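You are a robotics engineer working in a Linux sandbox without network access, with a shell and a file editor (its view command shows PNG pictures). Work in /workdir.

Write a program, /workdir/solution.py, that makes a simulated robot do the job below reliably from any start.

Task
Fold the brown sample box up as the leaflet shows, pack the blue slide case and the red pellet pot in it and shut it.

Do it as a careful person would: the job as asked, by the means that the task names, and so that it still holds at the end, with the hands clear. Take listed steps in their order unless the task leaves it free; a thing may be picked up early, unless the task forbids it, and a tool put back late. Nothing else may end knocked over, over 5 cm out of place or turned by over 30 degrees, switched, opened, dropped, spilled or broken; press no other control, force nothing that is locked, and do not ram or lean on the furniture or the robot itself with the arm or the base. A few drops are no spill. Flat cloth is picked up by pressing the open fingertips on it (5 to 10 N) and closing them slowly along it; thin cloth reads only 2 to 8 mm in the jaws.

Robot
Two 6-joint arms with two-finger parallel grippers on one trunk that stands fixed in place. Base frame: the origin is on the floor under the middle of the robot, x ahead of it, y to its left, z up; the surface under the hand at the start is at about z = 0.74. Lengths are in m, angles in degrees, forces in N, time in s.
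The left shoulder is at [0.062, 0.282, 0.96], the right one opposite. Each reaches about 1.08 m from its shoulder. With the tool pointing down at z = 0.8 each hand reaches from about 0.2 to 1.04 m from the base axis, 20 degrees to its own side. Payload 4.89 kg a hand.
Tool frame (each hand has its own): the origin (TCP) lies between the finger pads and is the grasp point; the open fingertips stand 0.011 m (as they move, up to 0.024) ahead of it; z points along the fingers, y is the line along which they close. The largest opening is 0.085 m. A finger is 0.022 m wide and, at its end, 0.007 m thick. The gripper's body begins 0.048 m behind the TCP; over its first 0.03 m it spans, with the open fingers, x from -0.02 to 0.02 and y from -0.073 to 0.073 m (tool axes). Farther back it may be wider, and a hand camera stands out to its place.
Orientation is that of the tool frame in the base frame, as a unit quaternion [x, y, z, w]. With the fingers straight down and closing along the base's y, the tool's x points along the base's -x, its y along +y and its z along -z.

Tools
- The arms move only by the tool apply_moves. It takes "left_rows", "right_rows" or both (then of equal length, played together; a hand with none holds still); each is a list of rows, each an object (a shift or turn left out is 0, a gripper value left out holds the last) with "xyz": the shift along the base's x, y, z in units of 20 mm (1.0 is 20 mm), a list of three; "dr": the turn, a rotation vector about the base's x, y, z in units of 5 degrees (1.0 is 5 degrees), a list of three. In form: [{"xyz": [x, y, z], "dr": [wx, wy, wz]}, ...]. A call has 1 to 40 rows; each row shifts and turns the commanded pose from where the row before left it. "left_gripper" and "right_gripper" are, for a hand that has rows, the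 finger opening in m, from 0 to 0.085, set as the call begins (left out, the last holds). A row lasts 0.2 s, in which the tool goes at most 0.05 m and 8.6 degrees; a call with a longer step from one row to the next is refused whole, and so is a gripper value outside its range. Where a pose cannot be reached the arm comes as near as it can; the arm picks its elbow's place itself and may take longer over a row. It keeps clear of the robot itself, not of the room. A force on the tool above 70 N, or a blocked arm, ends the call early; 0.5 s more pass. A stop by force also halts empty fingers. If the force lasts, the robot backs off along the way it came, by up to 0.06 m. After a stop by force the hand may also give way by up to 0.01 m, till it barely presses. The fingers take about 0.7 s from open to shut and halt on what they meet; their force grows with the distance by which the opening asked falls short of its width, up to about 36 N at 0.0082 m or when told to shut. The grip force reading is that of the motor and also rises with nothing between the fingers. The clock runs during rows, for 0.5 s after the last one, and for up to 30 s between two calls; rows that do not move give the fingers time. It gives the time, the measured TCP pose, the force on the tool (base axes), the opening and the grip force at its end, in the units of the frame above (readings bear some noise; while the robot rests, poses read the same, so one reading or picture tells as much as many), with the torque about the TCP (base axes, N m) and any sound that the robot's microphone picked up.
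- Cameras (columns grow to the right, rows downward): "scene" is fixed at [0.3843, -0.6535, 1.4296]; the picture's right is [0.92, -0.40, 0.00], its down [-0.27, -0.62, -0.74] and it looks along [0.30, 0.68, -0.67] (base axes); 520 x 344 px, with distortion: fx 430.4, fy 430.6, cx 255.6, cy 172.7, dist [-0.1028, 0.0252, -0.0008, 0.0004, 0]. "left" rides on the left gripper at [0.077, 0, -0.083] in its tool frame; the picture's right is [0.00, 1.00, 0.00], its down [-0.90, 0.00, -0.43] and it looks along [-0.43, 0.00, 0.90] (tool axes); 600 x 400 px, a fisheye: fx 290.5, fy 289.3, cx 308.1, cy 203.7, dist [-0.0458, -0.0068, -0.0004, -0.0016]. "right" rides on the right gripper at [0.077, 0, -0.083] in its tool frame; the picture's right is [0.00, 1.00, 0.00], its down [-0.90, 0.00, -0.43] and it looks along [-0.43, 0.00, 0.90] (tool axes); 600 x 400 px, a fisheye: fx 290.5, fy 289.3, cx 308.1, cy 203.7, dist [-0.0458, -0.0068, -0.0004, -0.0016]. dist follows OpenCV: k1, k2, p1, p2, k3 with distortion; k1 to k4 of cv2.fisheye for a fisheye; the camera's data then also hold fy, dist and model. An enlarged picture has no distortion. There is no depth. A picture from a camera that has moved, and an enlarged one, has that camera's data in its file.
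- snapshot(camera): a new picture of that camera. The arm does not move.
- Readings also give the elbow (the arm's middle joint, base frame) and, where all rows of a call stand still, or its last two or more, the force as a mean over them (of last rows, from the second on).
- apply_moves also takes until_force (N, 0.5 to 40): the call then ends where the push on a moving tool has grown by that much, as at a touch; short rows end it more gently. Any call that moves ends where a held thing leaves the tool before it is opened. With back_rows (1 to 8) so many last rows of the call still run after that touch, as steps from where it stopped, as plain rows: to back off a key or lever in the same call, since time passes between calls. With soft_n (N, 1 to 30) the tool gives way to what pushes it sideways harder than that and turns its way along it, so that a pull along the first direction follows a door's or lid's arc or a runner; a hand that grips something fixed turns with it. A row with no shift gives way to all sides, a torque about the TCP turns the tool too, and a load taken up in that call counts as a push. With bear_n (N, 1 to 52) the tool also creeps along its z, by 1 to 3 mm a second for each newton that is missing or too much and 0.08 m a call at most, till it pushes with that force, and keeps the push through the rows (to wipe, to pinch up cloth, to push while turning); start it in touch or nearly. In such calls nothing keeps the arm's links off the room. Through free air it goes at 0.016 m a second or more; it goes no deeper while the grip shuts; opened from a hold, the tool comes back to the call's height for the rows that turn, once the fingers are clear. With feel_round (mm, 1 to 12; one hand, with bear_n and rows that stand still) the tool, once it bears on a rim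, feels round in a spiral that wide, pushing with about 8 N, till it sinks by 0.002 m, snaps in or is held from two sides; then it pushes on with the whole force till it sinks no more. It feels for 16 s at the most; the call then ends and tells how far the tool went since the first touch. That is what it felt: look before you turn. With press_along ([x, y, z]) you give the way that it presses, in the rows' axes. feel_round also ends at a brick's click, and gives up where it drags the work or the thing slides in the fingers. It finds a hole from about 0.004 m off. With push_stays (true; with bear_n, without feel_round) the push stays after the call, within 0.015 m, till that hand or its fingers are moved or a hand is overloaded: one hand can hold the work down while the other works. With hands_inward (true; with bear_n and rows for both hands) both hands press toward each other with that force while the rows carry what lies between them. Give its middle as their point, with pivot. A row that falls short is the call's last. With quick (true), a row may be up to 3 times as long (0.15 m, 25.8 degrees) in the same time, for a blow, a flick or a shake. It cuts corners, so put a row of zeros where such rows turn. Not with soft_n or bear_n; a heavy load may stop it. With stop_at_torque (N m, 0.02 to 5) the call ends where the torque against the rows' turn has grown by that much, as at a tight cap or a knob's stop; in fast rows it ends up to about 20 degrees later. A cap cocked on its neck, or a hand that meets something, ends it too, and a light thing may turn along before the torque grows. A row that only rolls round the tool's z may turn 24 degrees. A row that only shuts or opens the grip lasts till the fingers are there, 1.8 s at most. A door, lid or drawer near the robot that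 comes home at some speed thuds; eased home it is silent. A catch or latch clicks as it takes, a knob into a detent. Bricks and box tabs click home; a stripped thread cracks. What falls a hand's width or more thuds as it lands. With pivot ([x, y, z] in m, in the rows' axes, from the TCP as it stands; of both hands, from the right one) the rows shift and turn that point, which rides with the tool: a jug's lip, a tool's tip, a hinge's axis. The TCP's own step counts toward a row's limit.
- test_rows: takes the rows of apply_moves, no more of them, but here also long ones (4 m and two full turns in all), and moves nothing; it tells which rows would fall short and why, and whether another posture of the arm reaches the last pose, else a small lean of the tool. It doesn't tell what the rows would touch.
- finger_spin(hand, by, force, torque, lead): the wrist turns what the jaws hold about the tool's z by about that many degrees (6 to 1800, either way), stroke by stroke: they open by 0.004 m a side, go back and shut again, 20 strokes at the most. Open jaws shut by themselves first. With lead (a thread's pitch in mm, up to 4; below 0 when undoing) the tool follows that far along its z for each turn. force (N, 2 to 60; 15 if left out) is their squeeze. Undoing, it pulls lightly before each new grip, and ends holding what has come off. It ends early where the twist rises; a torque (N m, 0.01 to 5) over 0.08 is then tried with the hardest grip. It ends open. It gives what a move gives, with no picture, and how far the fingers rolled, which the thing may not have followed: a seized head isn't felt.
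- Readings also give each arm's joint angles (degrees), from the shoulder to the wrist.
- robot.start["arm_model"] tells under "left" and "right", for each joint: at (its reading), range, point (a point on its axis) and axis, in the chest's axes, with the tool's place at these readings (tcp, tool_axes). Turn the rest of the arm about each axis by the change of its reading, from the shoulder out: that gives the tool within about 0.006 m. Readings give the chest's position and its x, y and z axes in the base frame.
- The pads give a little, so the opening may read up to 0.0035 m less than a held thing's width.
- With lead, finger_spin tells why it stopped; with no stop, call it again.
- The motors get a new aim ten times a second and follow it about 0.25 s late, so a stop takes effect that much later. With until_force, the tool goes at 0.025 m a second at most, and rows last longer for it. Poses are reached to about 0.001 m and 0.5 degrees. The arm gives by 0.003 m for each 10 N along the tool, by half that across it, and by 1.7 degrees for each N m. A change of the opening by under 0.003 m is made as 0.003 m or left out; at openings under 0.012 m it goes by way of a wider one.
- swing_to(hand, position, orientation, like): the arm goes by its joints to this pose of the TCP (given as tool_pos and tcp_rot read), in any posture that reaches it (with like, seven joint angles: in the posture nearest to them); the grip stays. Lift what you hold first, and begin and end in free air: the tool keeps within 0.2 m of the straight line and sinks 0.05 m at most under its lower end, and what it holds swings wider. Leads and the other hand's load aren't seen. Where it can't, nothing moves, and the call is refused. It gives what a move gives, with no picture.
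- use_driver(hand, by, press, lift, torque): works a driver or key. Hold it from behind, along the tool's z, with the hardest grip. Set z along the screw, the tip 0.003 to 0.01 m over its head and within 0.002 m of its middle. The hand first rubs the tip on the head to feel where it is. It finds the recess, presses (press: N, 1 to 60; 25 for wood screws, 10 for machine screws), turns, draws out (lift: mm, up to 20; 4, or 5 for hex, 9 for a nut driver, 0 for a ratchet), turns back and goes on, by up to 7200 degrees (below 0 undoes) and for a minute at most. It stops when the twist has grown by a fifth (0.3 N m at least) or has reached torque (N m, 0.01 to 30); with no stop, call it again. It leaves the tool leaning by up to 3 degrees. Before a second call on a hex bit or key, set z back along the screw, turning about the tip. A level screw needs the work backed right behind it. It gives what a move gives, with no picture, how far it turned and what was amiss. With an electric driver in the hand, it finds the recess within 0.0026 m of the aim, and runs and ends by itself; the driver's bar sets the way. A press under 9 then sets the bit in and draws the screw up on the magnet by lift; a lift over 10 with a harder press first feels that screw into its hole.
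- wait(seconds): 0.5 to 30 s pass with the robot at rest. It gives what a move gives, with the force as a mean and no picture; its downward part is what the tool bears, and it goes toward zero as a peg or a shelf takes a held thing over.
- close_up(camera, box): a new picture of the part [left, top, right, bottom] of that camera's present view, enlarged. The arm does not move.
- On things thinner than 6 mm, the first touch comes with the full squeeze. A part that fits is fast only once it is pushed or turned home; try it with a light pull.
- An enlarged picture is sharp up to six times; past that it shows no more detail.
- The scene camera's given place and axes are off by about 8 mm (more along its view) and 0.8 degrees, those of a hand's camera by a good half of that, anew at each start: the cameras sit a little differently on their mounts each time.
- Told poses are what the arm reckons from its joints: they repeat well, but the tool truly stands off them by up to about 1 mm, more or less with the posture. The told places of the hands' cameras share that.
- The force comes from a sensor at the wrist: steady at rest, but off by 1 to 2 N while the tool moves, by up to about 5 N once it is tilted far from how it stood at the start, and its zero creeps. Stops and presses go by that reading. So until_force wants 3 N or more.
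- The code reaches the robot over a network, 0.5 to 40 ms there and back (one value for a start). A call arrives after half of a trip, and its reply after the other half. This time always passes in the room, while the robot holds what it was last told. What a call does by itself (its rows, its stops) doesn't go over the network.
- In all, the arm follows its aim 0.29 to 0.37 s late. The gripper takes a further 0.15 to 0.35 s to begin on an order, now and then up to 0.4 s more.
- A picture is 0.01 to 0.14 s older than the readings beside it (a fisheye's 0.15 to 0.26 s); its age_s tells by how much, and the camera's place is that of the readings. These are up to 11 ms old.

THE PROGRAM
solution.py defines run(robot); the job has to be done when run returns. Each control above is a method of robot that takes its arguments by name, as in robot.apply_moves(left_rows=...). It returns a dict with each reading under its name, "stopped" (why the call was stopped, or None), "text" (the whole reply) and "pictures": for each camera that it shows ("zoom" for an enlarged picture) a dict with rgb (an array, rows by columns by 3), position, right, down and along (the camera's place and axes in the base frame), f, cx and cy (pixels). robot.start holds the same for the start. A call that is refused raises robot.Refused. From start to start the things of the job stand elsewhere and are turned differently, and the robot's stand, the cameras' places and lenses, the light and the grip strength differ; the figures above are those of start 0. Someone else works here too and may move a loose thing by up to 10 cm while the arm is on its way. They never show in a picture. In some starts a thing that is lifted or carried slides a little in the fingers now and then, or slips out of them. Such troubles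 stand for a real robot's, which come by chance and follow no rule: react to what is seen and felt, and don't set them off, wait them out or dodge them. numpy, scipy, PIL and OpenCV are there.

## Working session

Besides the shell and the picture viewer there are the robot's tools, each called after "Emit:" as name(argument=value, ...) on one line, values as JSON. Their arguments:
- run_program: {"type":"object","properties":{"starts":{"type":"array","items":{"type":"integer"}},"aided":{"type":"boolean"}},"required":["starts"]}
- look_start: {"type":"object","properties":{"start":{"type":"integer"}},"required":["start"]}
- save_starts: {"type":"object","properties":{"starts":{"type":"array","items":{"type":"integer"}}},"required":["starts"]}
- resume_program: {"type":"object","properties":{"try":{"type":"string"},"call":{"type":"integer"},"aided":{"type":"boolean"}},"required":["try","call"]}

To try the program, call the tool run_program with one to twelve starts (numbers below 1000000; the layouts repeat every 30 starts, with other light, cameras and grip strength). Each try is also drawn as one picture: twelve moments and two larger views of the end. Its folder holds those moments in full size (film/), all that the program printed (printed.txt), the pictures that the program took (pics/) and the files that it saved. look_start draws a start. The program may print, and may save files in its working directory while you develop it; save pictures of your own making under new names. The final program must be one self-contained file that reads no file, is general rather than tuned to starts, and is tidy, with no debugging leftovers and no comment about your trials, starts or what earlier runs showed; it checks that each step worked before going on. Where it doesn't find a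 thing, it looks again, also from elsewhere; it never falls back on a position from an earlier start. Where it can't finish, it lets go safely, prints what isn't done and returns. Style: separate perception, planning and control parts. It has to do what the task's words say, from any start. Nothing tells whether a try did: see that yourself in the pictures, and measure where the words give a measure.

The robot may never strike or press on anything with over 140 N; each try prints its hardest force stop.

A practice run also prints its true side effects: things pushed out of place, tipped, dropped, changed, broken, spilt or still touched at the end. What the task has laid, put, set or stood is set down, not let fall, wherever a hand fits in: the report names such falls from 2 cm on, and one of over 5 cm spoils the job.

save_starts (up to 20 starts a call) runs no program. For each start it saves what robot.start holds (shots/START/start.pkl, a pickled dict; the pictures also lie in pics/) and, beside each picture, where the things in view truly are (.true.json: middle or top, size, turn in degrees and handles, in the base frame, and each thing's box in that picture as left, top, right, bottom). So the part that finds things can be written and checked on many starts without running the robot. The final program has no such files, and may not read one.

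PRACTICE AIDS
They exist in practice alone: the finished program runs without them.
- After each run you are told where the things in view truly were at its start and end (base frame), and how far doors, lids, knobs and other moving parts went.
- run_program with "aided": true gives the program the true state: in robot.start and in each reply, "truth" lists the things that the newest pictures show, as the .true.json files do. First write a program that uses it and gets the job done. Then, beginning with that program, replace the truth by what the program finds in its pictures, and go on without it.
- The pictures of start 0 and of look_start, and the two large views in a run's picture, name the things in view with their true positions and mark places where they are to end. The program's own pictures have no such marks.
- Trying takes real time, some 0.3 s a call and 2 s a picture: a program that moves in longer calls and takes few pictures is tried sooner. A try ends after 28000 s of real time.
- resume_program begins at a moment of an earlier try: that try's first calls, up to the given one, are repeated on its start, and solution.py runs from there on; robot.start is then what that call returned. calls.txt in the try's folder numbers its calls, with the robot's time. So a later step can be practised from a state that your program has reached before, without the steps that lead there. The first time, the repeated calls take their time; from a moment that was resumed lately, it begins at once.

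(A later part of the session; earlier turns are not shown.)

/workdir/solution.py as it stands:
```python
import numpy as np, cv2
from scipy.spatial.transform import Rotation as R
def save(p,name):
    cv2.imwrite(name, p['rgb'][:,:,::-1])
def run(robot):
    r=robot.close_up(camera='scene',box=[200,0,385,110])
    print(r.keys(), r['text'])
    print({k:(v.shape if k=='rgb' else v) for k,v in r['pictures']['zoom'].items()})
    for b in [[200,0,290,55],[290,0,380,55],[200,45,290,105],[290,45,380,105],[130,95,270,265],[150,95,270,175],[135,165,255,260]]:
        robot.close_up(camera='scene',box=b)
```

View /workdir/tmp/a.png

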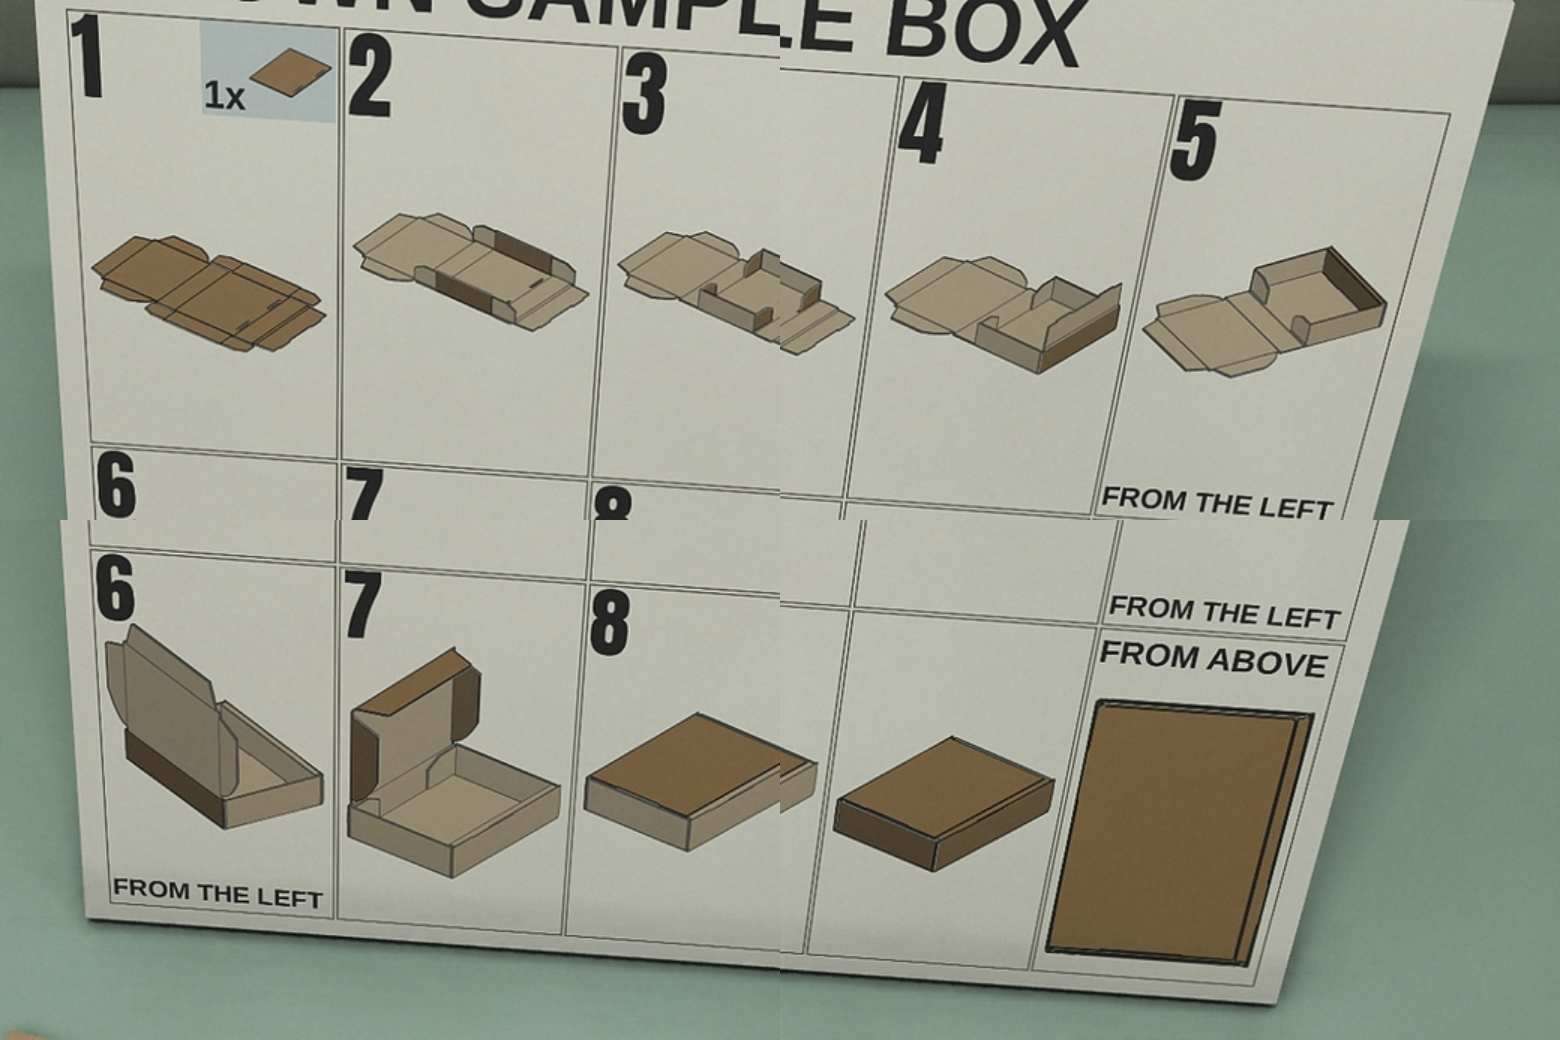

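View /workdir/tmp/b.png

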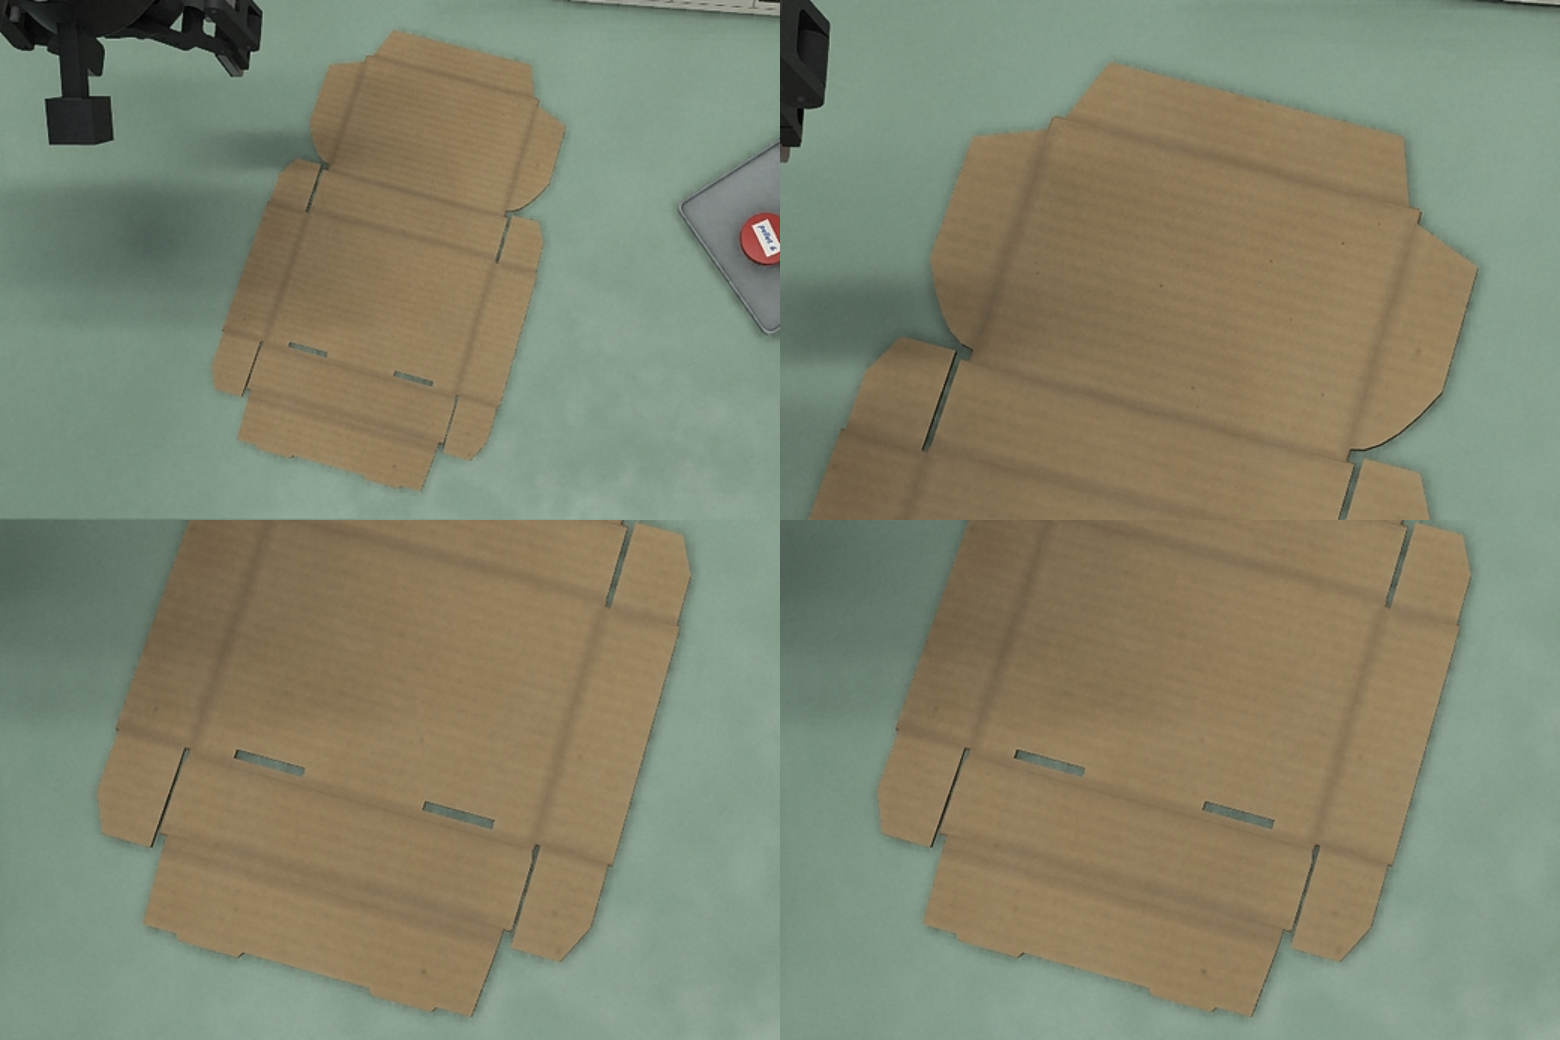

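```bash
cd /workdir; python3 -c "
import json,pickle,numpy as np,collections
A=collections.defaultdict(list)
for i in range(20):
    T={}
    for c in ['scene','left','right']:
        for t in json.load(open(f'shots/{i}/pics/000_{c}.true.json'))['things']: T[t['name']]=t
    b=T['brown sample box']; c=np.array(b['centre']); 
    ps=[(n,t) for n,t in T.items() if 'pivot' in t]
    y=np.radians(b['yaw'])
    Rm=np.array([[np.cos(y),-np.sin(y),0],[np.sin(y),np.cos(y),0],[0,0,1]])
    for n,t in ps:
        A[n].append(np.r_[(np.array(t['centre'])-c)@Rm,(np.array(t['pivot'])-c)@Rm,np.array(t['axis'])@Rm,(np.array(t.get('handles',[c])[0])-c)@Rm,t['now'],t['shut_open']])
    for n,t in T.items():
        if 'sample box' not in n: A['other '+n].append(np.r_[t['centre']])
np.set_printoptions(precision=4,suppress=True,linewidth=200)
for n,v in sorted(A.items()):
    v=np.array(v); print(n,len(v)); print('   ',v.mean(0)); print('   ',v.std(0))
"; cat shots/6/pics/*.true.json | tr '{' '\n' | grep -i leaflet
```

```text
brown sample box back wall 18
    [-0.0004  0.0873  0.     -0.0002  0.0667  0.      0.9998  0.0019  0.      0.      0.      0.      0.     90.      0.    ]
    [0.0006 0.0004 0.     0.0005 0.0004 0.     0.0028 0.0056 0.     0.     0.     0.     0.     0.     0.    ]
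brown sample box front wall 16
    [ 0.     -0.087   0.     -0.     -0.0665  0.     -1.0005 -0.0003  0.      0.      0.      0.      0.     90.      0.    ]
    [0.0005 0.0005 0.     0.0005 0.0004 0.     0.003  0.0067 0.     0.     0.     0.     0.     0.     0.    ]
brown sample box inner wall 7
    [ 0.0003 -0.1346  0.      0.0002 -0.1144  0.     -0.9999 -0.004   0.      0.0004 -0.1466  0.      0.     90.      0.    ]
    [0.0006 0.0004 0.     0.0006 0.0002 0.     0.0024 0.006  0.     0.0007 0.0004 0.     0.     0.     0.    ]
brown sample box left back ear 19
    [-0.112   0.0865  0.     -0.1127  0.0632  0.      1.0001  0.0002  0.     -0.1037  0.1038  0.      0.     90.      0.    ]
    [0.0006 0.0007 0.     0.0006 0.0007 0.     0.003  0.0061 0.     0.0005 0.0007 0.     0.     0.     0.    ]
brown sample box left front ear 13
    [-0.112  -0.0887  0.     -0.1129 -0.063   0.     -1.0005  0.0003  0.     -0.1034 -0.1082  0.      0.     90.      0.    ]
    [0.0006 0.0009 0.     0.0004 0.0006 0.     0.0029 0.0062 0.     0.0008 0.0007 0.     0.     0.     0.    ]
brown sample box left lid wing 17
    [-0.1022  0.1719  0.     -0.0872  0.1695  0.     -0.0001  1.      0.     -0.1121  0.1809  0.      0.     90.      0.    ]
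    [0.0011 0.0006 0.     0.0011 0.0007 0.     0.0065 0.0029 0.     0.001  0.0007 0.     0.     0.     0.    ]
brown sample box left side 18
    [-0.1122  0.0001  0.     -0.0915  0.      0.      0.0003  1.0001  0.      0.      0.      0.      0.     90.      0.    ]
    [0.0004 0.0006 0.     0.0004 0.0006 0.     0.006  0.0031 0.     0.     0.     0.     0.     0.     0.    ]
brown sample box lid 17
    [-0.0004  0.1693  0.     -0.0003  0.1078  0.      0.9997  0.0019  0.      0.      0.      0.      0.     90.      0.    ]
    [0.0009 0.0005 0.     0.0007 0.0005 0.     0.0028 0.0057 0.     0.     0.     0.     0.     0.     0.    ]
brown sample box lid flap 16
    [-0.0005  0.2469 -0.0001 -0.0005  0.2306 -0.0001  0.9996  0.0018  0.     -0.0006  0.2557 -0.0001  0.     90.      0.    ]
    [0.0012 0.0004 0.0002 0.0012 0.0005 0.0002 0.0027 0.0058 0.     0.0013 0.0005 0.0002 0.     0.     0.    ]
brown sample box right back ear 16
    [ 0.1118  0.0866  0.      0.1126  0.0633  0.      1.0004  0.      0.      0.1076  0.1038  0.      0.     90.      0.    ]
    [0.0006 0.0007 0.     0.0005 0.0007 0.     0.0028 0.0061 0.     0.0006 0.0006 0.     0.     0.     0.    ]
brown sample box right front ear 10
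    [ 0.1118 -0.0889  0.      0.1127 -0.0633  0.     -1.0011  0.0008  0.      0.1078 -0.1084  0.      0.     90.      0.    ]
    [0.0006 0.0008 0.     0.0004 0.0007 0.     0.0026 0.0077 0.     0.0005 0.0007 0.     0.     0.     0.    ]
brown sample box right lid wing 14
    [ 0.1018  0.1719  0.      0.0869  0.1694  0.      0.0009 -1.0001  0.      0.1117  0.1811  0.      0.     90.      0.    ]
    [0.001  0.0007 0.     0.001  0.0006 0.     0.0061 0.0029 0.     0.0011 0.0007 0.     0.     0.     0.    ]
brown sample box right side 11
    [ 0.1121  0.0002  0.      0.0914  0.0001  0.     -0.0012 -1.0004  0.      0.      0.      0.      0.     90.      0.    ]
    [0.0004 0.0008 0.     0.0003 0.0006 0.     0.0073 0.0031 0.     0.     0.     0.     0.     0.     0.    ]
brown sample box wall top 13
    [ 0.0002 -0.1112  0.      0.0001 -0.1075  0.     -1.0013 -0.0012  0.      0.      0.      0.      0.     90.      0.    ]
    [0.0006 0.0004 0.     0.0005 0.0004 0.     0.0027 0.0062 0.     0.     0.     0.     0.     0.     0.    ]
other blue slide case 20
    [ 0.5216 -0.1516  0.753 ]
    [0.067 0.093 0.   ]
other grey sample tray 18
    [ 0.5272 -0.1476  0.744 ]
    [0.0662 0.0802 0.    ]
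other red pellet pot 20
    [ 0.5223 -0.161   0.753 ]
    [0.0726 0.0821 0.    ]
other yellow lens cloth 10
    [ 0.645 -0.442  0.762]
    [0.032  0.0624 0.    ]
"name": "sample box leaflet", "centre": [0.871, -0.062, 0.873], "size": [0.42, 0.193, 0.265], "yaw": -81.0, "tilt": 0, "foot_top_z": [0.74, 1.005], "box": [4, 183, 202, 407]}, 
"name": "sample box leaflet", "centre": [0.871, -0.062, 0.873], "size": [0.42, 0.193, 0.265], "yaw": -81.0, "tilt": 0, "foot_top_z": [0.74, 1.005], "box": [191, 239, 503, 420]}, 
"name": "sample box leaflet", "centre": [0.871, -0.062, 0.873], "size": [0.42, 0.193, 0.265], "yaw": -81.0, "tilt": 0, "foot_top_z": [0.74, 1.005], "box": [306, 55, 509, 237]}, 
```

View /workdir/runs/002_start1/film.png

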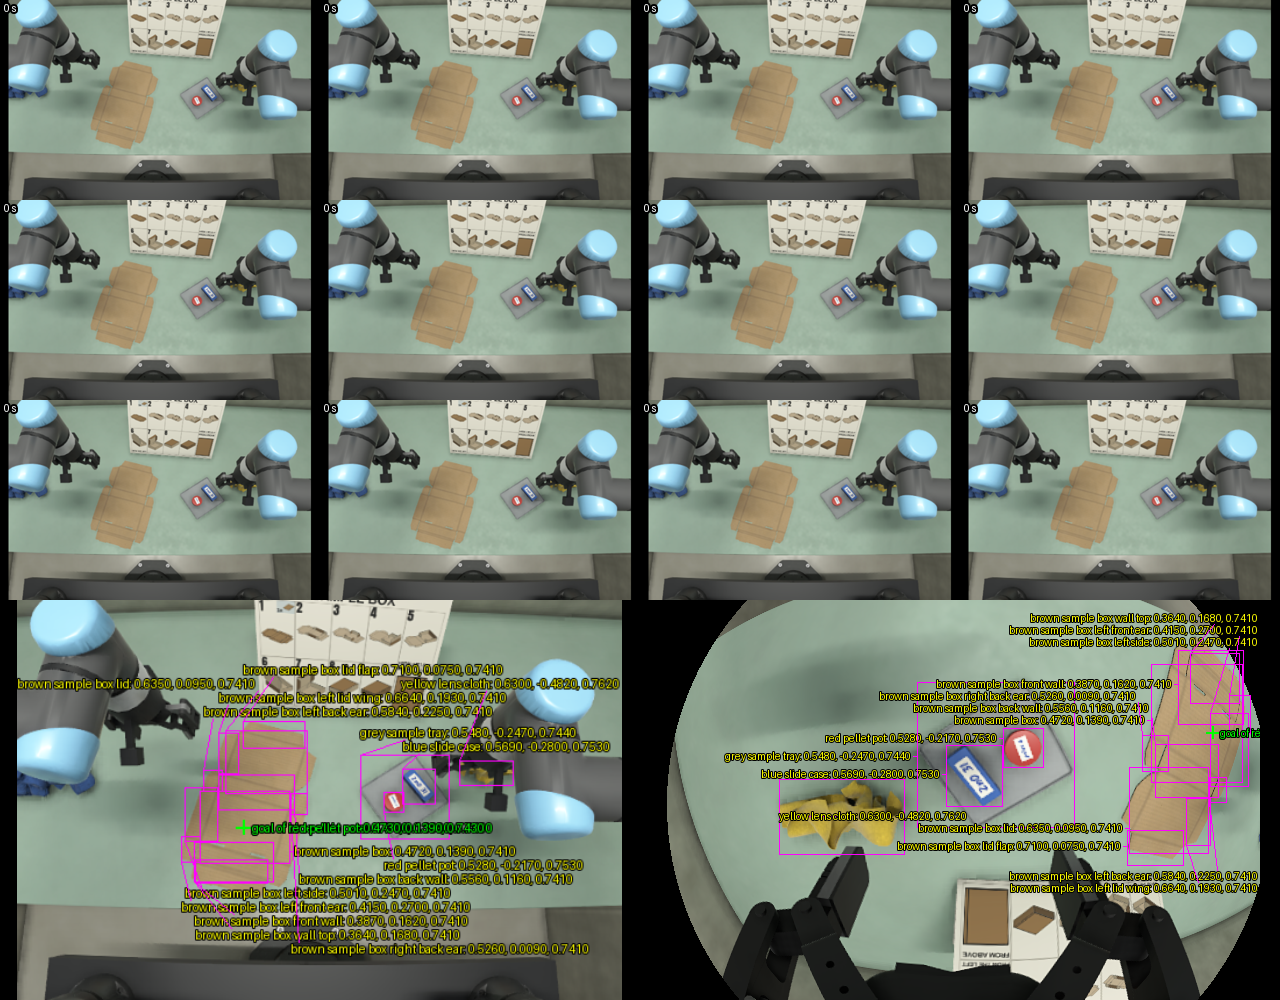

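```bash
cd /workdir; mkdir -p dev; cat > tmp/rect.py <<'EOF'
import cv2, json, numpy as np
def proj(c,P):
    d=P-np.array(c['position'])
    x=d@np.array(c['right']);y=d@np.array(c['down']);z=d@np.array(c['along'])
    return c['cx']+c['f']*x/z, c['cy']+c['f']*y/z
yaw=np.radians(-105); c0=np.array([0.472,0.139,0.743])
S=4000
xs=np.arange(-0.15,0.15,1/S); ys=np.arange(0.28,-0.17,-1/S)
X,Y=np.meshgrid(xs,ys)
P=np.stack([c0[0]+np.cos(yaw)*X-np.sin(yaw)*Y,c0[1]+np.sin(yaw)*X+np.cos(yaw)*Y,0*X+c0[2]],-1)
out=None
for n in ['006','007','008']:
    c=json.load(open(f'runs/002_start1/pics/{n}_zoom.json')); im=cv2.imread(f'runs/002_start1/pics/{n}_zoom.png')
    u,v=proj(c,P)
    r=cv2.remap(im,u.astype('f'),v.astype('f'),cv2.INTER_CUBIC)
    ok=(u>1)&(v>1)&(u<518)&(v<345)
    out=r if out is None else np.where(ok[...,None],r,out)
cv2.imwrite('tmp/rect_raw.png',out)
for x in np.arange(-0.14,0.15,0.02):
    u=int((x+0.15)*S); cv2.line(out,(u,0),(u,out.shape[0]),(255,255,255),1); cv2.putText(out,'%d'%round(x*1000),(u,15),0,0.5,(0,0,255))
for y in np.arange(-0.16,0.28,0.02):
    v=int((0.28-y)*S); cv2.line(out,(0,v),(out.shape[1],v),(255,255,255),1); cv2.putText(out,'%d'%round(y*1000),(0,v),0,0.5,(0,0,255))
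cv2.imwrite('tmp/a.png',out)
EOF
python3 tmp/rect.py
```

```text
(no output)
```

View /workdir/tmp/a.png

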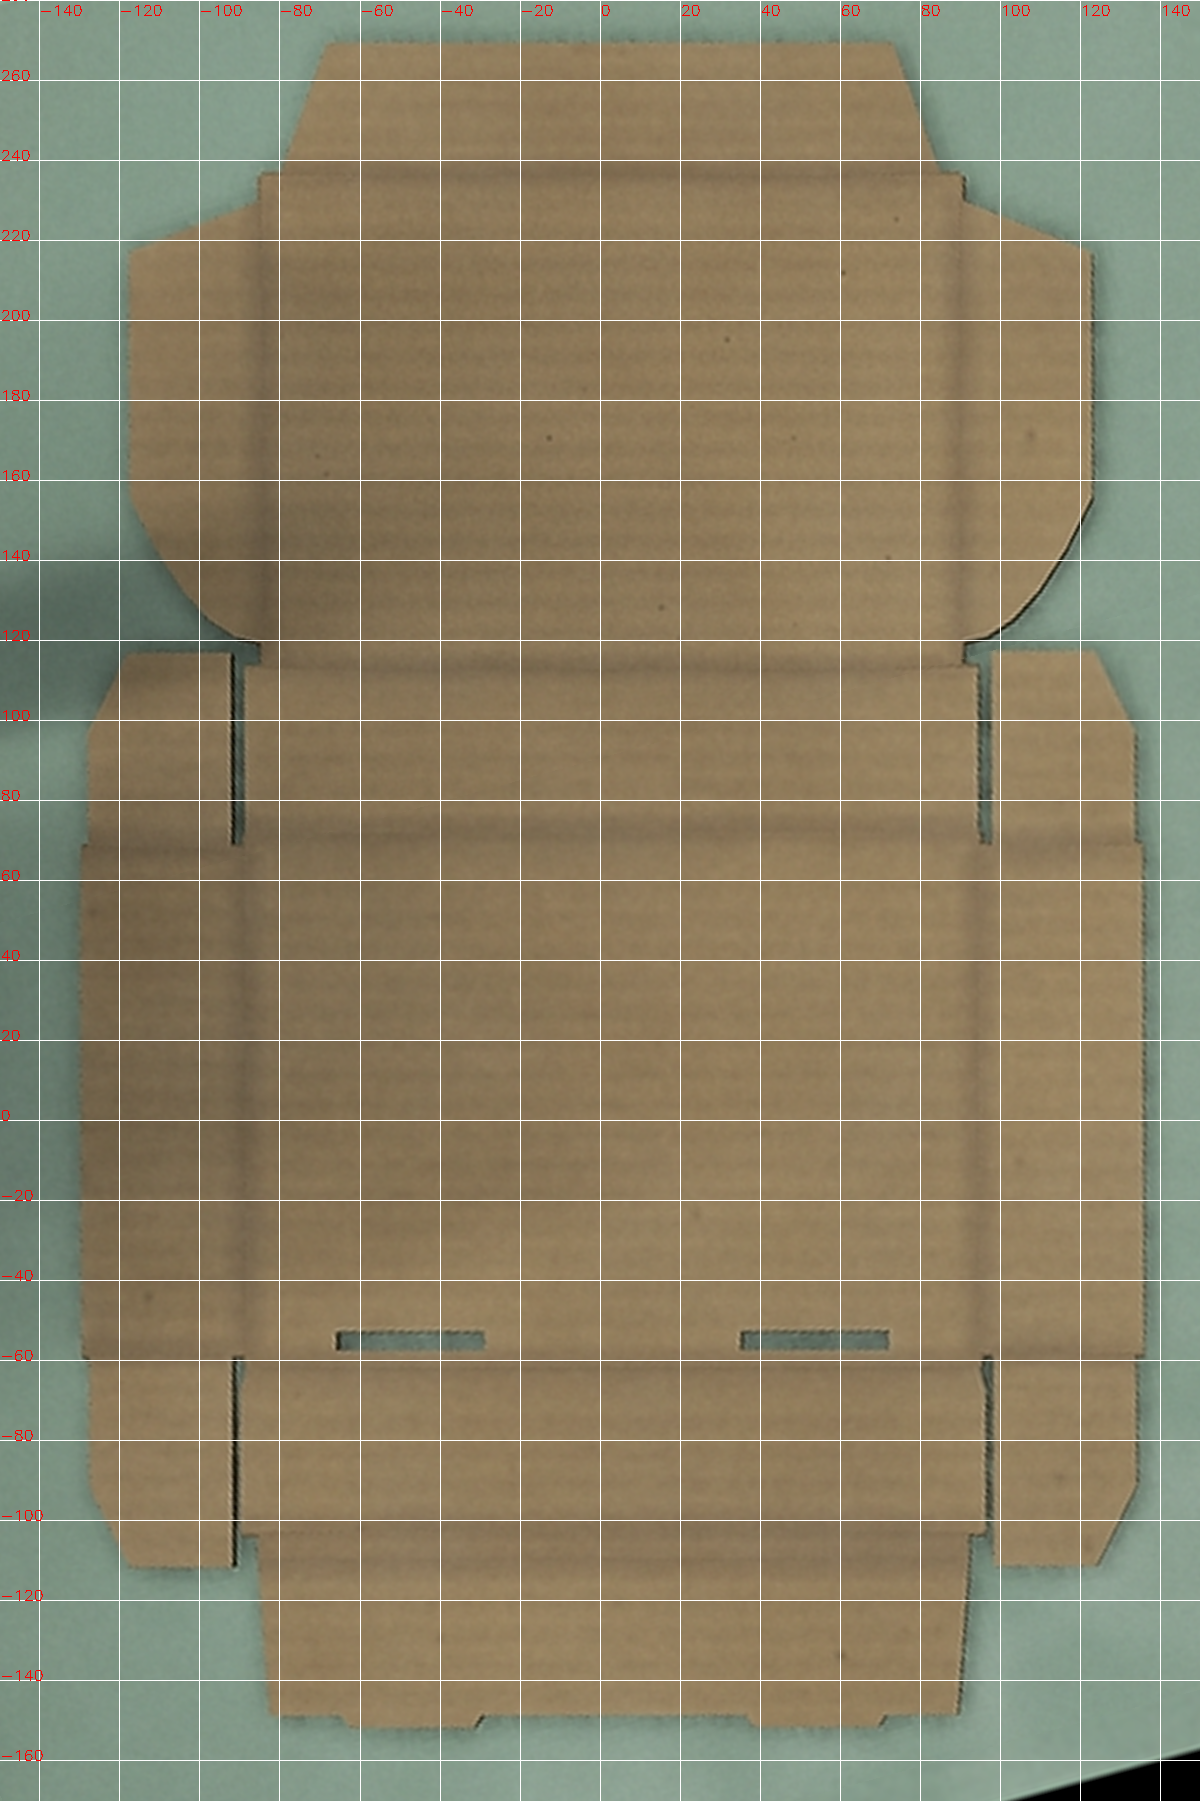

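```bash
cd /workdir; cat > dev/lib0.py <<'EOF'
import numpy as np, cv2, time
from scipy.spatial.transform import Rotation as Rot, Slerp
np.set_printoptions(precision=4, suppress=True, linewidth=200)
HANDS=('left','right')
def Rz(a): return Rot.from_euler('z',a,degrees=True).as_matrix()
def Rx(a): return Rot.from_euler('x',a,degrees=True).as_matrix()
def Ry(a): return Rot.from_euler('y',a,degrees=True).as_matrix()
DOWN=np.diag([-1.,1,-1])
def V(*a): return np.array(a,float)
class Arms:
    def __init__(s,robot):
        s.robot=robot; s.truth={}; s.take(robot.start); s.cmd={h:s.pose(h) for h in HANDS}
    def take(s,r):
        if 'left_tool_pos' in r or 'right_tool_pos' in r:
            s.r={**getattr(s,'r',{}),**r}
        if r.get('pictures'):
          for t in r.get('truth',[]) or []: s.truth[t['name'].replace('brown sample box ','')]=t
        return r
    def pose(s,h): return np.array(s.r[h+'_tool_pos'],float), Rot.from_quat(s.r[h+'_tcp_rot']).as_matrix()
    def force(s,h): return np.array(s.r[h+'_wrist_force'],float)
    def sync(s,h): s.cmd[h]=s.pose(h)
    def go(s,left=None,right=None,step=0.04,turn=8,grip={},**kw):
        """left/right: list of (p,R), equal length"""
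        paths={h:p for h,p in (('left',left),('right',right)) if p is not None}
        paths={h:([p] if isinstance(p,tuple) else p) for h,p in paths.items()}
        n=max(len(p) for p in paths.values())
        rows={h:[] for h in paths}
        for i in range(n):
            d={}
            for h,p in paths.items():
                t=p[min(i,len(p)-1)]; c=s.cmd[h]
                d[h]=(t[0]-c[0],np.degrees(Rot.from_matrix(t[1]@c[1].T).as_rotvec())); s.cmd[h]=t
            k=max(1,*[int(np.ceil(max(np.linalg.norm(a)/step,np.linalg.norm(b)/turn)-1e-6)) for a,b in d.values()])
            for h,(a,b) in d.items(): rows[h]+=[{'xyz':list(map(float,a/k/0.02)),'dr':list(map(float,b/k/5))}]*k
        N=len(next(iter(rows.values())))
        for i in range(0,N,40):
            a={h+'_rows':r[i:i+40] for h,r in rows.items()}
            a.update({h+'_gripper':g for h,g in grip.items()})
            r=s.take(s.robot.apply_moves(**a,**kw))
            if r['stopped']:
                print('   stopped:',r['stopped'])
                for h in paths: s.sync(h)
                break
        return r
    def show(s,tag=''):
        print(tag,'t=%.1f'%s.r['time_s'],*['%s p%s err%s F%s w%.4f|'%(h[0],s.pose(h)[0],np.round((s.pose(h)[0]-s.cmd[h][0])*1e3,1),s.force(h),s.r[h+'_gripper_width']) for h in HANDS])
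    def angles(s,tag='',cam='scene'):
        r=s.take(s.robot.snapshot(camera=cam))
        b=s.truth.get('brown sample box')
        print(tag,'ANG',{t['name'][17:]:t['now'] for t in r.get('truth',[]) if 'now' in t and abs(t['now'])>0.5},b['centre'],b['yaw'],b['tilt'])
    def zoom(s,P,rad=0.12,cam='scene'):
        c=s.robot.start['pictures']['scene'] if not hasattr(s,'scene') else s.scene
        d=P-c['position']; z=d@c['along']; u=c['cx']+c['f']*(d@c['right'])/z; v=c['cy']+c['f']*(d@c['down'])/z
        w=c['f']*rad/z
        return s.take(s.robot.close_up(camera='scene',box=[int(max(0,u-1.5*w)),int(max(0,v-w)),int(min(520,u+1.5*w)),int(min(344,v+w))]))
EOF
cat > dev/e1.py <<'EOF'
def run(robot):
    A=Arms(robot)
    b=A.truth['brown sample box']; C=V(*b['centre'][:2],0.74); B=Rz(b['yaw'])
    def W(x,y,z): return C+B@V(x,y,z)
    TIP=0.024
    def tip(P,R): return (P-R[:,2]*TIP,R)
    base=B@Rz(90)@DOWN   # closing along box x, camera toward box front
    RL=B@Ry(-25)@Rz(90)@DOWN
    RR=B@Ry(0)@Rz(90)@DOWN
    r=A.go(left=tip(W(-0.03,0,0.10),RL),right=tip(W(0.145,0,0.10),RR),grip={'left':0,'right':0})
    print(r['text'], r.keys()); A.show()
    A.go(left=tip(W(-0.03,0,0.015),RL),right=tip(W(0.145,0,0.012),RR)); A.show()
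    r=A.go(right=tip(W(0.145,0,-0.01),RR),step=0.002,until_force=4); A.show('touch table'); print(r['text'])
    A.go(right=A.cmd['right']); A.show('zero row')
    A.go(right=A.cmd['right']); A.show('zero row')
    r=A.go(left=tip(W(-0.03,0,-0.01),RL),step=0.002,until_force=4); A.show('touch floor'); print(r['text'])
    p,R=A.cmd['left']
    A.go(left=(p-V(0,0,0.005),R)); A.show('press')
    A.go(left=A.cmd['left']); A.show('zero row')
    A.go(left=A.cmd['left']); A.show('zero row')
    p,R=A.cmd['right']
    A.go(right=(p+V(0,0,0.001),R)); A.show('lift')
    A.go(right=A.cmd['right']); A.show('zero row')
    A.zoom(W(0.05,0,0.03))
    p,R=A.cmd['right']
    A.go(right=(p+B@V(-0.015,0,0),R),step=0.001,until_force=4); A.show('edge')
    print((A.pose('right')[0]-C)@B)
    p0,R=A.cmd['right']
    for th in [5,10,20,30,45,60,75,90]:
        t=np.radians(th); L=0.0415
        A.go(right=(p0+B@V(L*(np.cos(t)-1)-0.0005,0,L*np.sin(t)*(1 if th<50 else 0.8)),R),step=0.004); A.show('arc %d'%th); A.angles()
    A.zoom(W(0.05,0,0.03))
    p,R=A.cmd['right']
    A.go(right=(p+B@V(0.06,0,0),R),step=0.01); A.show('away'); A.angles()
    robot.wait(seconds=5); A.angles()
    A.zoom(W(0.05,0,0.03))
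EOF
cat > dev/mk.sh <<'EOF'
#!/bin/bash
cd /workdir/dev; cat "$@" > ../solution.py
EOF
chmod +x dev/mk.sh; dev/mk.sh lib0.py e1.py
```

```text
(no output)
```

Emit:
run_program(starts=[1], aided=true)

```text
start 1: the program ran to its end; ended at 32 s after 35 calls; force stops 0; side effects: sample box is still touched; picture: runs/003_start1/film.png
truly, at the start (base frame, m): brown sample box middle [0.472, 0.139, 0.741], turned -105.0 degrees; blue slide case middle [0.569, -0.28, 0.753], turned -143.0 degrees; brown sample box inside top [0.473, 0.139, 0.743], turned -105.0 degrees; red pellet pot middle [0.528, -0.217, 0.753], turned -157.0 degrees; grey sample tray middle [0.548, -0.247, 0.744], turned -147.0 degrees; brown sample box left back ear middle [0.584, 0.225, 0.741], turned to 0.0 degrees (shut 90.0, open 0.0); brown sample box left side middle [0.501, 0.247, 0.741], turned to 0.0 degrees (shut 90.0, open 0.0); brown sample box left lid wing middle [0.664, 0.193, 0.741], turned to 0.0 degrees (shut 90.0, open 0.0); yellow lens cloth middle [0.63, -0.482, 0.762], its own corners [[0.596, -0.401, 0.741], [0.587, -0.474, 0.758], [0.646, -0.615, 0.741], [0.599, -0.498, 0.768]], 18% lying open; brown sample box back wall middle [0.556, 0.116, 0.741], turned to -0.0 degrees (shut 90.0, open 0.0); brown sample box lid middle [0.635, 0.095, 0.741], turned to -0.0 degrees (shut 90.0, open 0.0); brown sample box left front ear middle [0.415, 0.27, 0.741], turned to -0.0 degrees (shut 90.0, open 0.0); brown sample box front wall middle [0.387, 0.162, 0.741], turned to -0.0 degrees (shut 90.0, open 0.0); brown sample box lid flap middle [0.71, 0.075, 0.741], turned to 0.0 degrees (shut 90.0, open 0.0); brown sample box wall top middle [0.364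, 0.168, 0.741], turned to -0.0 degrees (shut 90.0, open 0.0); brown sample box right back ear middle [0.526, 0.009, 0.741], turned to 0.0 degrees (shut 90.0, open 0.0)
truly, at the end (base frame, m): brown sample box middle [0.472, 0.139, 0.741], turned -105.0 degrees; blue slide case middle [0.569, -0.28, 0.753], turned -143.0 degrees; brown sample box inside top [0.473, 0.139, 0.743], turned -105.0 degrees; red pellet pot middle [0.528, -0.217, 0.753], turned -157.0 degrees; brown sample box right side middle [0.442, 0.031, 0.741], turned to -0.0 degrees (shut 90.0, open 0.0); brown sample box left side middle [0.501, 0.247, 0.741], turned to 0.0 degrees (shut 90.0, open 0.0); brown sample box back wall middle [0.556, 0.116, 0.741], turned to 0.0 degrees (shut 90.0, open 0.0); brown sample box front wall middle [0.387, 0.162, 0.741], turned to -0.0 degrees (shut 90.0, open 0.0); brown sample box right back ear middle [0.526, 0.009, 0.742], turned to 0.0 degrees (shut 90.0, open 0.0); brown sample box left back ear middle [0.584, 0.225, 0.742], turned to 0.0 degrees (shut 90.0, open 0.0); brown sample box right front ear middle [0.357, 0.054, 0.742], turned to 0.0 degrees (shut 90.0, open 0.0); brown sample box left front ear middle [0.415, 0.27, 0.742], turned to -0.0 degrees (shut 90.0, open 0.0); brown sample box wall top middle [0.364, 0.168, 0.741], turned to 0.0 degrees (shut 90.0, open 0.0); brown sample box inner wall middle [0.342, 0.174, 0.741], turned to 0.0 degrees (shut 90.0, open 0.0); brown sample box lid middle [0.635, 0.095, 0.741], turned to -0.0 degrees (shut 90.0, open 0.0); brown sample box left lid wing middle [0.664, 0.193, 0.741], turned to 0.0 degrees (shut 90.0, open 0.0)
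truly, parts that move: brown sample box left back ear turns from 90 (shut) to 0 (open) degrees: 0 at the start, 0 to 0 on the way, 0 at the end; brown sample box left side turns from 90 (shut) to 0 (open) degrees: 0 at the start, 0 to 0 on the way, 0 at the end; brown sample box left lid wing turns from 90 (shut) to 0 (open) degrees: 0 at the start, 0 to 0 on the way, 0 at the end; brown sample box back wall turns from 90 (shut) to 0 (open) degrees: -0 at the start, -0 to -0 on the way, 0 at the end; brown sample box lid turns from 90 (shut) to 0 (open) degrees: -0 at the start, -0 to -0 on the way, -0 at the end; brown sample box left front ear turns from 90 (shut) to 0 (open) degrees: -0 at the start, -0 to -0 on the way, -0 at the end; brown sample box front wall turns from 90 (shut) to 0 (open) degrees: -0 at the start, -0 to -0 on the way, -0 at the end; brown sample box lid flap turns from 90 (shut) to 0 (open) degrees: 0 at the start, 0 to 0 on the way, 0 at the end
  0.1] F[0.4 0.  0.3] w0.0000|
lift t=13.1 l p[0.4824 0.1776 0.765 ] err[0.  0.2 3.8] F[-0.9  1.4 11.2] w0.0000| r p[ 0.4338 -0.0004  0.7646] err[-0.5  0.   0.2] F[-0.1  0.3  0.1] w0.0000|
zero row t=13.9 l p[0.4824 0.1776 0.765 ] err[0.  0.2 3.8] F[-1.2  1.8 11.5] w0.0000| r p[ 0.4338 -0.0003  0.7647] err[-0.5  0.1  0.3] F[0.  0.1 0.2] w0.0000|
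   stopped: stopped in row 8 (right hand): the force on the tool changed by as much as was asked; the commanded pose now lies on the row's line, as far along as the tool got
edge t=15.9 l p[0.4823 0.1777 0.766 ] err[-0.1  0.3  4.8] F[0.4 1.3 2.2] w0.0000| r p[0.436  0.0059 0.7659] err[0. 0. 0.] F[0.3 0.9 1.7] w0.0000|
[ 0.1379 -0.0003  0.0259]
arc 5 t=16.8 l p[0.4823 0.1777 0.766 ] err[-0.1  0.3  4.8] F[0.3 1.2 2.1] w0.0000| r p[0.4361 0.0056 0.7682] err[-0.1 -0.9 -1.3] F[ 0.1 -0.1 -0.1] w0.0000|
 ANG {} [0.472, 0.139, 0.741] -105.0 0
arc 10 t=17.6 l p[0.4823 0.1777 0.766 ] err[-0.1  0.3  4.8] F[0.2 1.6 2.1] w0.0000| r p[0.4361 0.0064 0.7717] err[-0.2 -0.6 -1.4] F[ 0.4 -0.1 -0.2] w0.0000|
 ANG {} [0.472, 0.139, 0.741] -105.0 0
arc 20 t=18.6 l p[0.4823 0.1777 0.7659] err[-0.1  0.3  4.7] F[0.1 1.8 2.2] w0.0000| r p[0.436  0.0077 0.7791] err[-0.8 -1.1 -1. ] F[ 0.1 -0.4 -0.4] w0.0000|
 ANG {} [0.472, 0.139, 0.741] -105.0 0
arc 30 t=19.6 l p[0.4823 0.1777 0.766 ] err[-0.1  0.3  4.8] F[-0.1  1.5  2.4] w0.0000| r p[0.437  0.0107 0.7851] err[-0.6 -1.1 -1.6] F[-0.1 -0.3 -0.7] w0.0000|
 ANG {} [0.472, 0.139, 0.741] -105.0 0
arc 45 t=20.8 l p[0.4823 0.1777 0.766 ] err[-0.1  0.3  4.8] F[0.1 1.5 2.1] w0.0000| r p[0.4389 0.0173 0.7936] err[-0.4 -0.8 -1.6] F[ 0.1  0.  -0.7] w0.0000|
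 ANG {} [0.472, 0.139, 0.741] -105.0 0
arc 60 t=22.0 l p[0.4823 0.1777 0.766 ] err[-0.1  0.3  4.8] F[0.2 1.7 2.2] w0.0000| r p[0.4408 0.0256 0.794 ] err[-0.7 -0.8 -0.7] F[ 0.1 -0.4  0.3] w0.0000|
 ANG {} [0.472, 0.139, 0.741] -105.0 0
arc 75 t=23.2 l p[0.4823 0.1777 0.766 ] err[-0.1  0.3  4.8] F[0.2 1.6 2.4] w0.0000| r p[0.4446 0.035  0.7971] err[ 0.5 -1.1 -0.9] F[-0.4 -0.4  0. ] w0.0000|
 ANG {} [0.472, 0.139, 0.741] -105.0 0
arc 90 t=24.5 l p[0.4823 0.1777 0.766 ] err[-0.1  0.3  4.8] F[0.1 1.4 2.4] w0.0000| r p[0.4462 0.0455 0.798 ] err[-0.7 -1.  -1.1] F[ 0.1 -0.3  0.1] w0.0000|
 ANG {} [0.472, 0.139, 0.741] -105.0 0
away t=26.3 l p[0.4823 0.1777 0.766 ] err[-0.1  0.3  4.8] F[0.1 2.1 2. ] w0.0000| r p[ 0.4313 -0.013   0.7984] err[-0.  -1.5 -0.7] F[ 0.  -0.1 -0.2] w0.0000|
 ANG {} [0.472, 0.139, 0.741] -105.0 0
 ANG {} [0.472, 0.139, 0.741] -105.0 0
```

```bash
cd /workdir; head -75 runs/003_start1/printed.txt; cat > dev/mont.py <<'EOF'
import sys,glob,cv2,numpy as np
# usage: mont.py rundir pattern [cols] [scale] [from] [to]
d=sys.argv[1]; pat=sys.argv[2]; cols=int(sys.argv[3]) if len(sys.argv)>3 else 3; sc=float(sys.argv[4]) if len(sys.argv)>4 else 1
if not d.startswith('runs'): d=sorted(glob.glob('/workdir/runs/%s*'%d))[-1] if d!='last' else sorted(glob.glob('/workdir/runs/*'))[-1]
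fs=sorted(glob.glob(f'{d}/pics/*{pat}*.png')) or sorted(glob.glob(f'{d}/*{pat}*.png'))
if len(sys.argv)>5: fs=fs[int(sys.argv[5]):int(sys.argv[6]) if len(sys.argv)>6 else None]
ims=[]
for f in fs:
    i=cv2.imread(f); i=cv2.resize(i,(int(520*sc),int(347*sc)),interpolation=cv2.INTER_AREA if sc<1 else cv2.INTER_CUBIC); cv2.putText(i,f.split('/')[-1][:-4],(3,14),0,0.5,(0,255,255),1); ims.append(i)
while len(ims)%cols: ims.append(0*ims[0])
cv2.imwrite('/workdir/tmp/a.png',np.vstack([np.hstack(ims[i:i+cols]) for i in range(0,len(ims),cols)])); print(d,len(fs))
EOF
python3 dev/mont.py last zoom 3
```

```text
time_s: 2.6
left_tool_pos: [0.4823, 0.1775, 0.8611]
left_tcp_rot: [0.127, 0.968, -0.216, -0.027]
left_wrist_force: [0.9, 1.0, -0.3]
left_ft_torque: [-0.13, 0.13, -0.05]
left_gripper_width: 0.0
left_gripper_force: 35.5
left_joint angles: [1.2, 11.3, 0.0, 125.5, 130.6, 65.7, -15.1]
left_elbow: [0.143, 0.4109, 1.3769]
right_tool_pos: [0.434, -0.0004, 0.8637]
right_tcp_rot: [0.131, 0.991, -0.001, 0.0]
right_wrist_force: [0.5, -0.2, 0.5]
right_ft_torque: [0.04, 0.07, 0.0]
right_gripper_width: 0.0
right_gripper_force: 34.1
right_joint angles: [34.5, 20.2, 0.0, 110.0, 130.1, 90.0, 49.6]
right_elbow: [0.177, -0.331, 1.3591]
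left joints allow a turn about the tool's z of: [160.0, -190.0]
right joints allow a turn about the tool's z of: [120.0, -220.0]
chest position: [0.0001, 0.0001, 0.96]
chest axes: [[1.0, 0.0001, 0.0], [-0.0001, 1.0, 0.0], [0.0, 0.0, 1.0]] dict_keys(['stopped', 'text', 'time_s', 'left_tool_pos', 'left_tcp_rot', 'left_wrist_force', 'left_ft_torque', 'left_gripper_width', 'left_gripper_force', 'left_joint angles', 'left_elbow', 'right_tool_pos', 'right_tcp_rot', 'right_wrist_force', 'right_ft_torque', 'right_gripper_width', 'right_gripper_force', 'right_joint angles', 'right_elbow', "left joints allow a turn about the tool's z of", "right joints allow a turn about the tool's z of", 'chest position', 'chest axes', 'truth', 'pictures'])
 t=2.6 l p[0.4823 0.1775 0.8611] err[-0.1 -0.3 -0.7] F[ 0.9  1.  -0.3] w0.0000| r p[ 0.434  -0.0004  0.8637] err[-0.5  0.7 -0.3] F[ 0.5 -0.2  0.5] w0.0000|
 t=3.8 l p[0.4823 0.1773 0.7771] err[-0.1 -0.5  0.3] F[ 0.7  1.4 -0.2] w0.0000| r p[ 0.4349 -0.0004  0.7757] err[ 0.4  0.7 -0.3] F[ 0.2 -0.1  0.4] w0.0000|
   stopped: stopped in row 9 (right hand): the force on the tool changed by as much as was asked; the commanded pose now lies on the row's line, as far along as the tool got
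touch table t=6.0 l p[0.4824 0.1774 0.777 ] err[ 0.  -0.4  0.2] F[ 0.3  1.6 -0.4] w0.0000| r p[ 0.4343 -0.0004  0.7634] err[0. 0. 0.] F[ 0.  -0.1  0.7] w0.0000|
time_s: 6.0
left_tool_pos: [0.4824, 0.1774, 0.777]
left_tcp_rot: [0.127, 0.968, -0.215, -0.027]
left_wrist_force: [0.3, 1.6, -0.4]
left_ft_torque: [-0.22, 0.05, -0.01]
left_gripper_width: 0.0
left_gripper_force: 35.2
left_joint angles: [1.2, 22.8, 0.0, 128.7, 145.4, 65.7, -15.0]
left_elbow: [0.2248, 0.41, 1.3521]
right_tool_pos: [0.4343, -0.0004, 0.7634]
right_tcp_rot: [0.131, 0.991, 0.0, -0.001]
right_wrist_force: [0.0, -0.1, 0.7]
right_ft_torque: [0.0, 0.02, 0.0]
right_gripper_width: 0.0
right_gripper_force: 35.0
right_joint angles: [34.5, 30.9, 0.0, 113.5, 144.4, 90.0, 49.5]
right_elbow: [0.236, -0.291, 1.325]
right joints allow a turn about the tool's z of: [120.0, -220.0]
chest position: [0.0001, 0.0, 0.96]
chest axes: [[1.0, 0.0, 0.0], [0.0, 1.0, 0.0], [0.0, 0.0, 1.0]]
stopped in row 9 (right hand): the force on the tool changed by as much as was asked; the commanded pose now lies on the row's line, as far along as the tool got
zero row t=6.8 l p[0.4823 0.1774 0.777 ] err[-0.1 -0.4  0.2] F[ 0.4  1.7 -0.5] w0.0000| r p[ 0.4343 -0.0004  0.7634] err[0. 0. 0.] F[ 0.2 -0.4  0.5] w0.0000|
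zero row t=7.6 l p[0.4824 0.1774 0.777 ] err[ 0.  -0.4  0.2] F[ 0.3  1.4 -0.3] w0.0000| r p[ 0.4343 -0.0004  0.7634] err[0. 0. 0.] F[ 0.4 -0.2  0.4] w0.0000|
   stopped: stopped in row 8 (left hand): the force on the tool changed by as much as was asked; the commanded pose now lies on the row's line, as far along as the tool got
touch floor t=9.8 l p[0.4824 0.1774 0.7662] err[0. 0. 0.] F[1.5 1.8 0.9] w0.0000| r p[ 0.4343 -0.0004  0.7634] err[0. 0. 0.] F[ 0.5 -0.1  0.6] w0.0000|
time_s: 9.8
left_tool_pos: [0.4824, 0.1774, 0.7662]
left_tcp_rot: [0.127, 0.968, -0.216, -0.027]
left_wrist_force: [1.5, 1.8, 0.9]
left_ft_torque: [-0.27, 0.17, -0.06]
left_gripper_width: 0.0
left_gripper_force: 35.4
left_joint angles: [1.2, 24.5, 0.0, 128.9, 147.2, 65.7, -15.1]
left_elbow: [0.236, 0.4091, 1.3471]
right_tool_pos: [0.4343, -0.0004, 0.7634]
right_tcp_rot: [0.131, 0.991, 0.0, -0.001]
right_wrist_force: [0.5, -0.1, 0.6]
right_ft_torque: [0.02, 0.08, 0.01]
right_gripper_width: 0.0
right_gripper_force: 34.1
right_joint angles: [34.5, 30.9, 0.0, 113.5, 144.4, 89.9, 49.5]
right_elbow: [0.236, -0.291, 1.325]
left joints allow a turn about the tool's z of: [160.0, -190.0]
chest position: [0.0001, 0.0, 0.96]
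chest axes: [[1.0, 0.0, 0.0], [0.0, 1.0, 0.0], [0.0, 0.0, 1.0]]
stopped in row 8 (left hand): the force on the tool changed by as much as was asked; the commanded pose now lies on the row's line, as far along as the tool got
press t=10.6 l p[0.4824 0.1776 0.765 ] err[0.  0.2 3.8] F[-1.1  1.7 11.3] w0.0000| r p[ 0.4341 -0.0004  0.7634] err[-0.2  0.   0. ] F[ 0.2 -0.1  0.3] w0.0000|
zero row t=11.4 l p[0.4824 0.1776 0.765 ] err[0.  0.2 3.8] F[-1.3  1.5 11.6] w0.0000| r p[ 0.4341 -0.0004  0.7635] err[-0.2  0.   0.1] F[0.5 0.  0.2] w0.0000|
zero row t=12.3 l p[0.4824 0.1776 0.765 ] err[0.  0.2 3.8] F[-1.2  1.8 11.8] w0.0000| r p[ 0.4341 -0.0004  0.7635] err[-0.2  0.   0.1] F[0.4 0.  0.3] w0.0000|
lift t=13.1 l p[0.4824 0.1776 0.765 ] err[0.  0.2 3.8] F[-0.9  1.4 11.2] w0.0000| r p[ 0.4338 -0.0004  0.7646] err[-0.5  0.   0.2] F[-0.1  0.3  0.1] w0.0000|
/workdir/runs/003_start1 3
```

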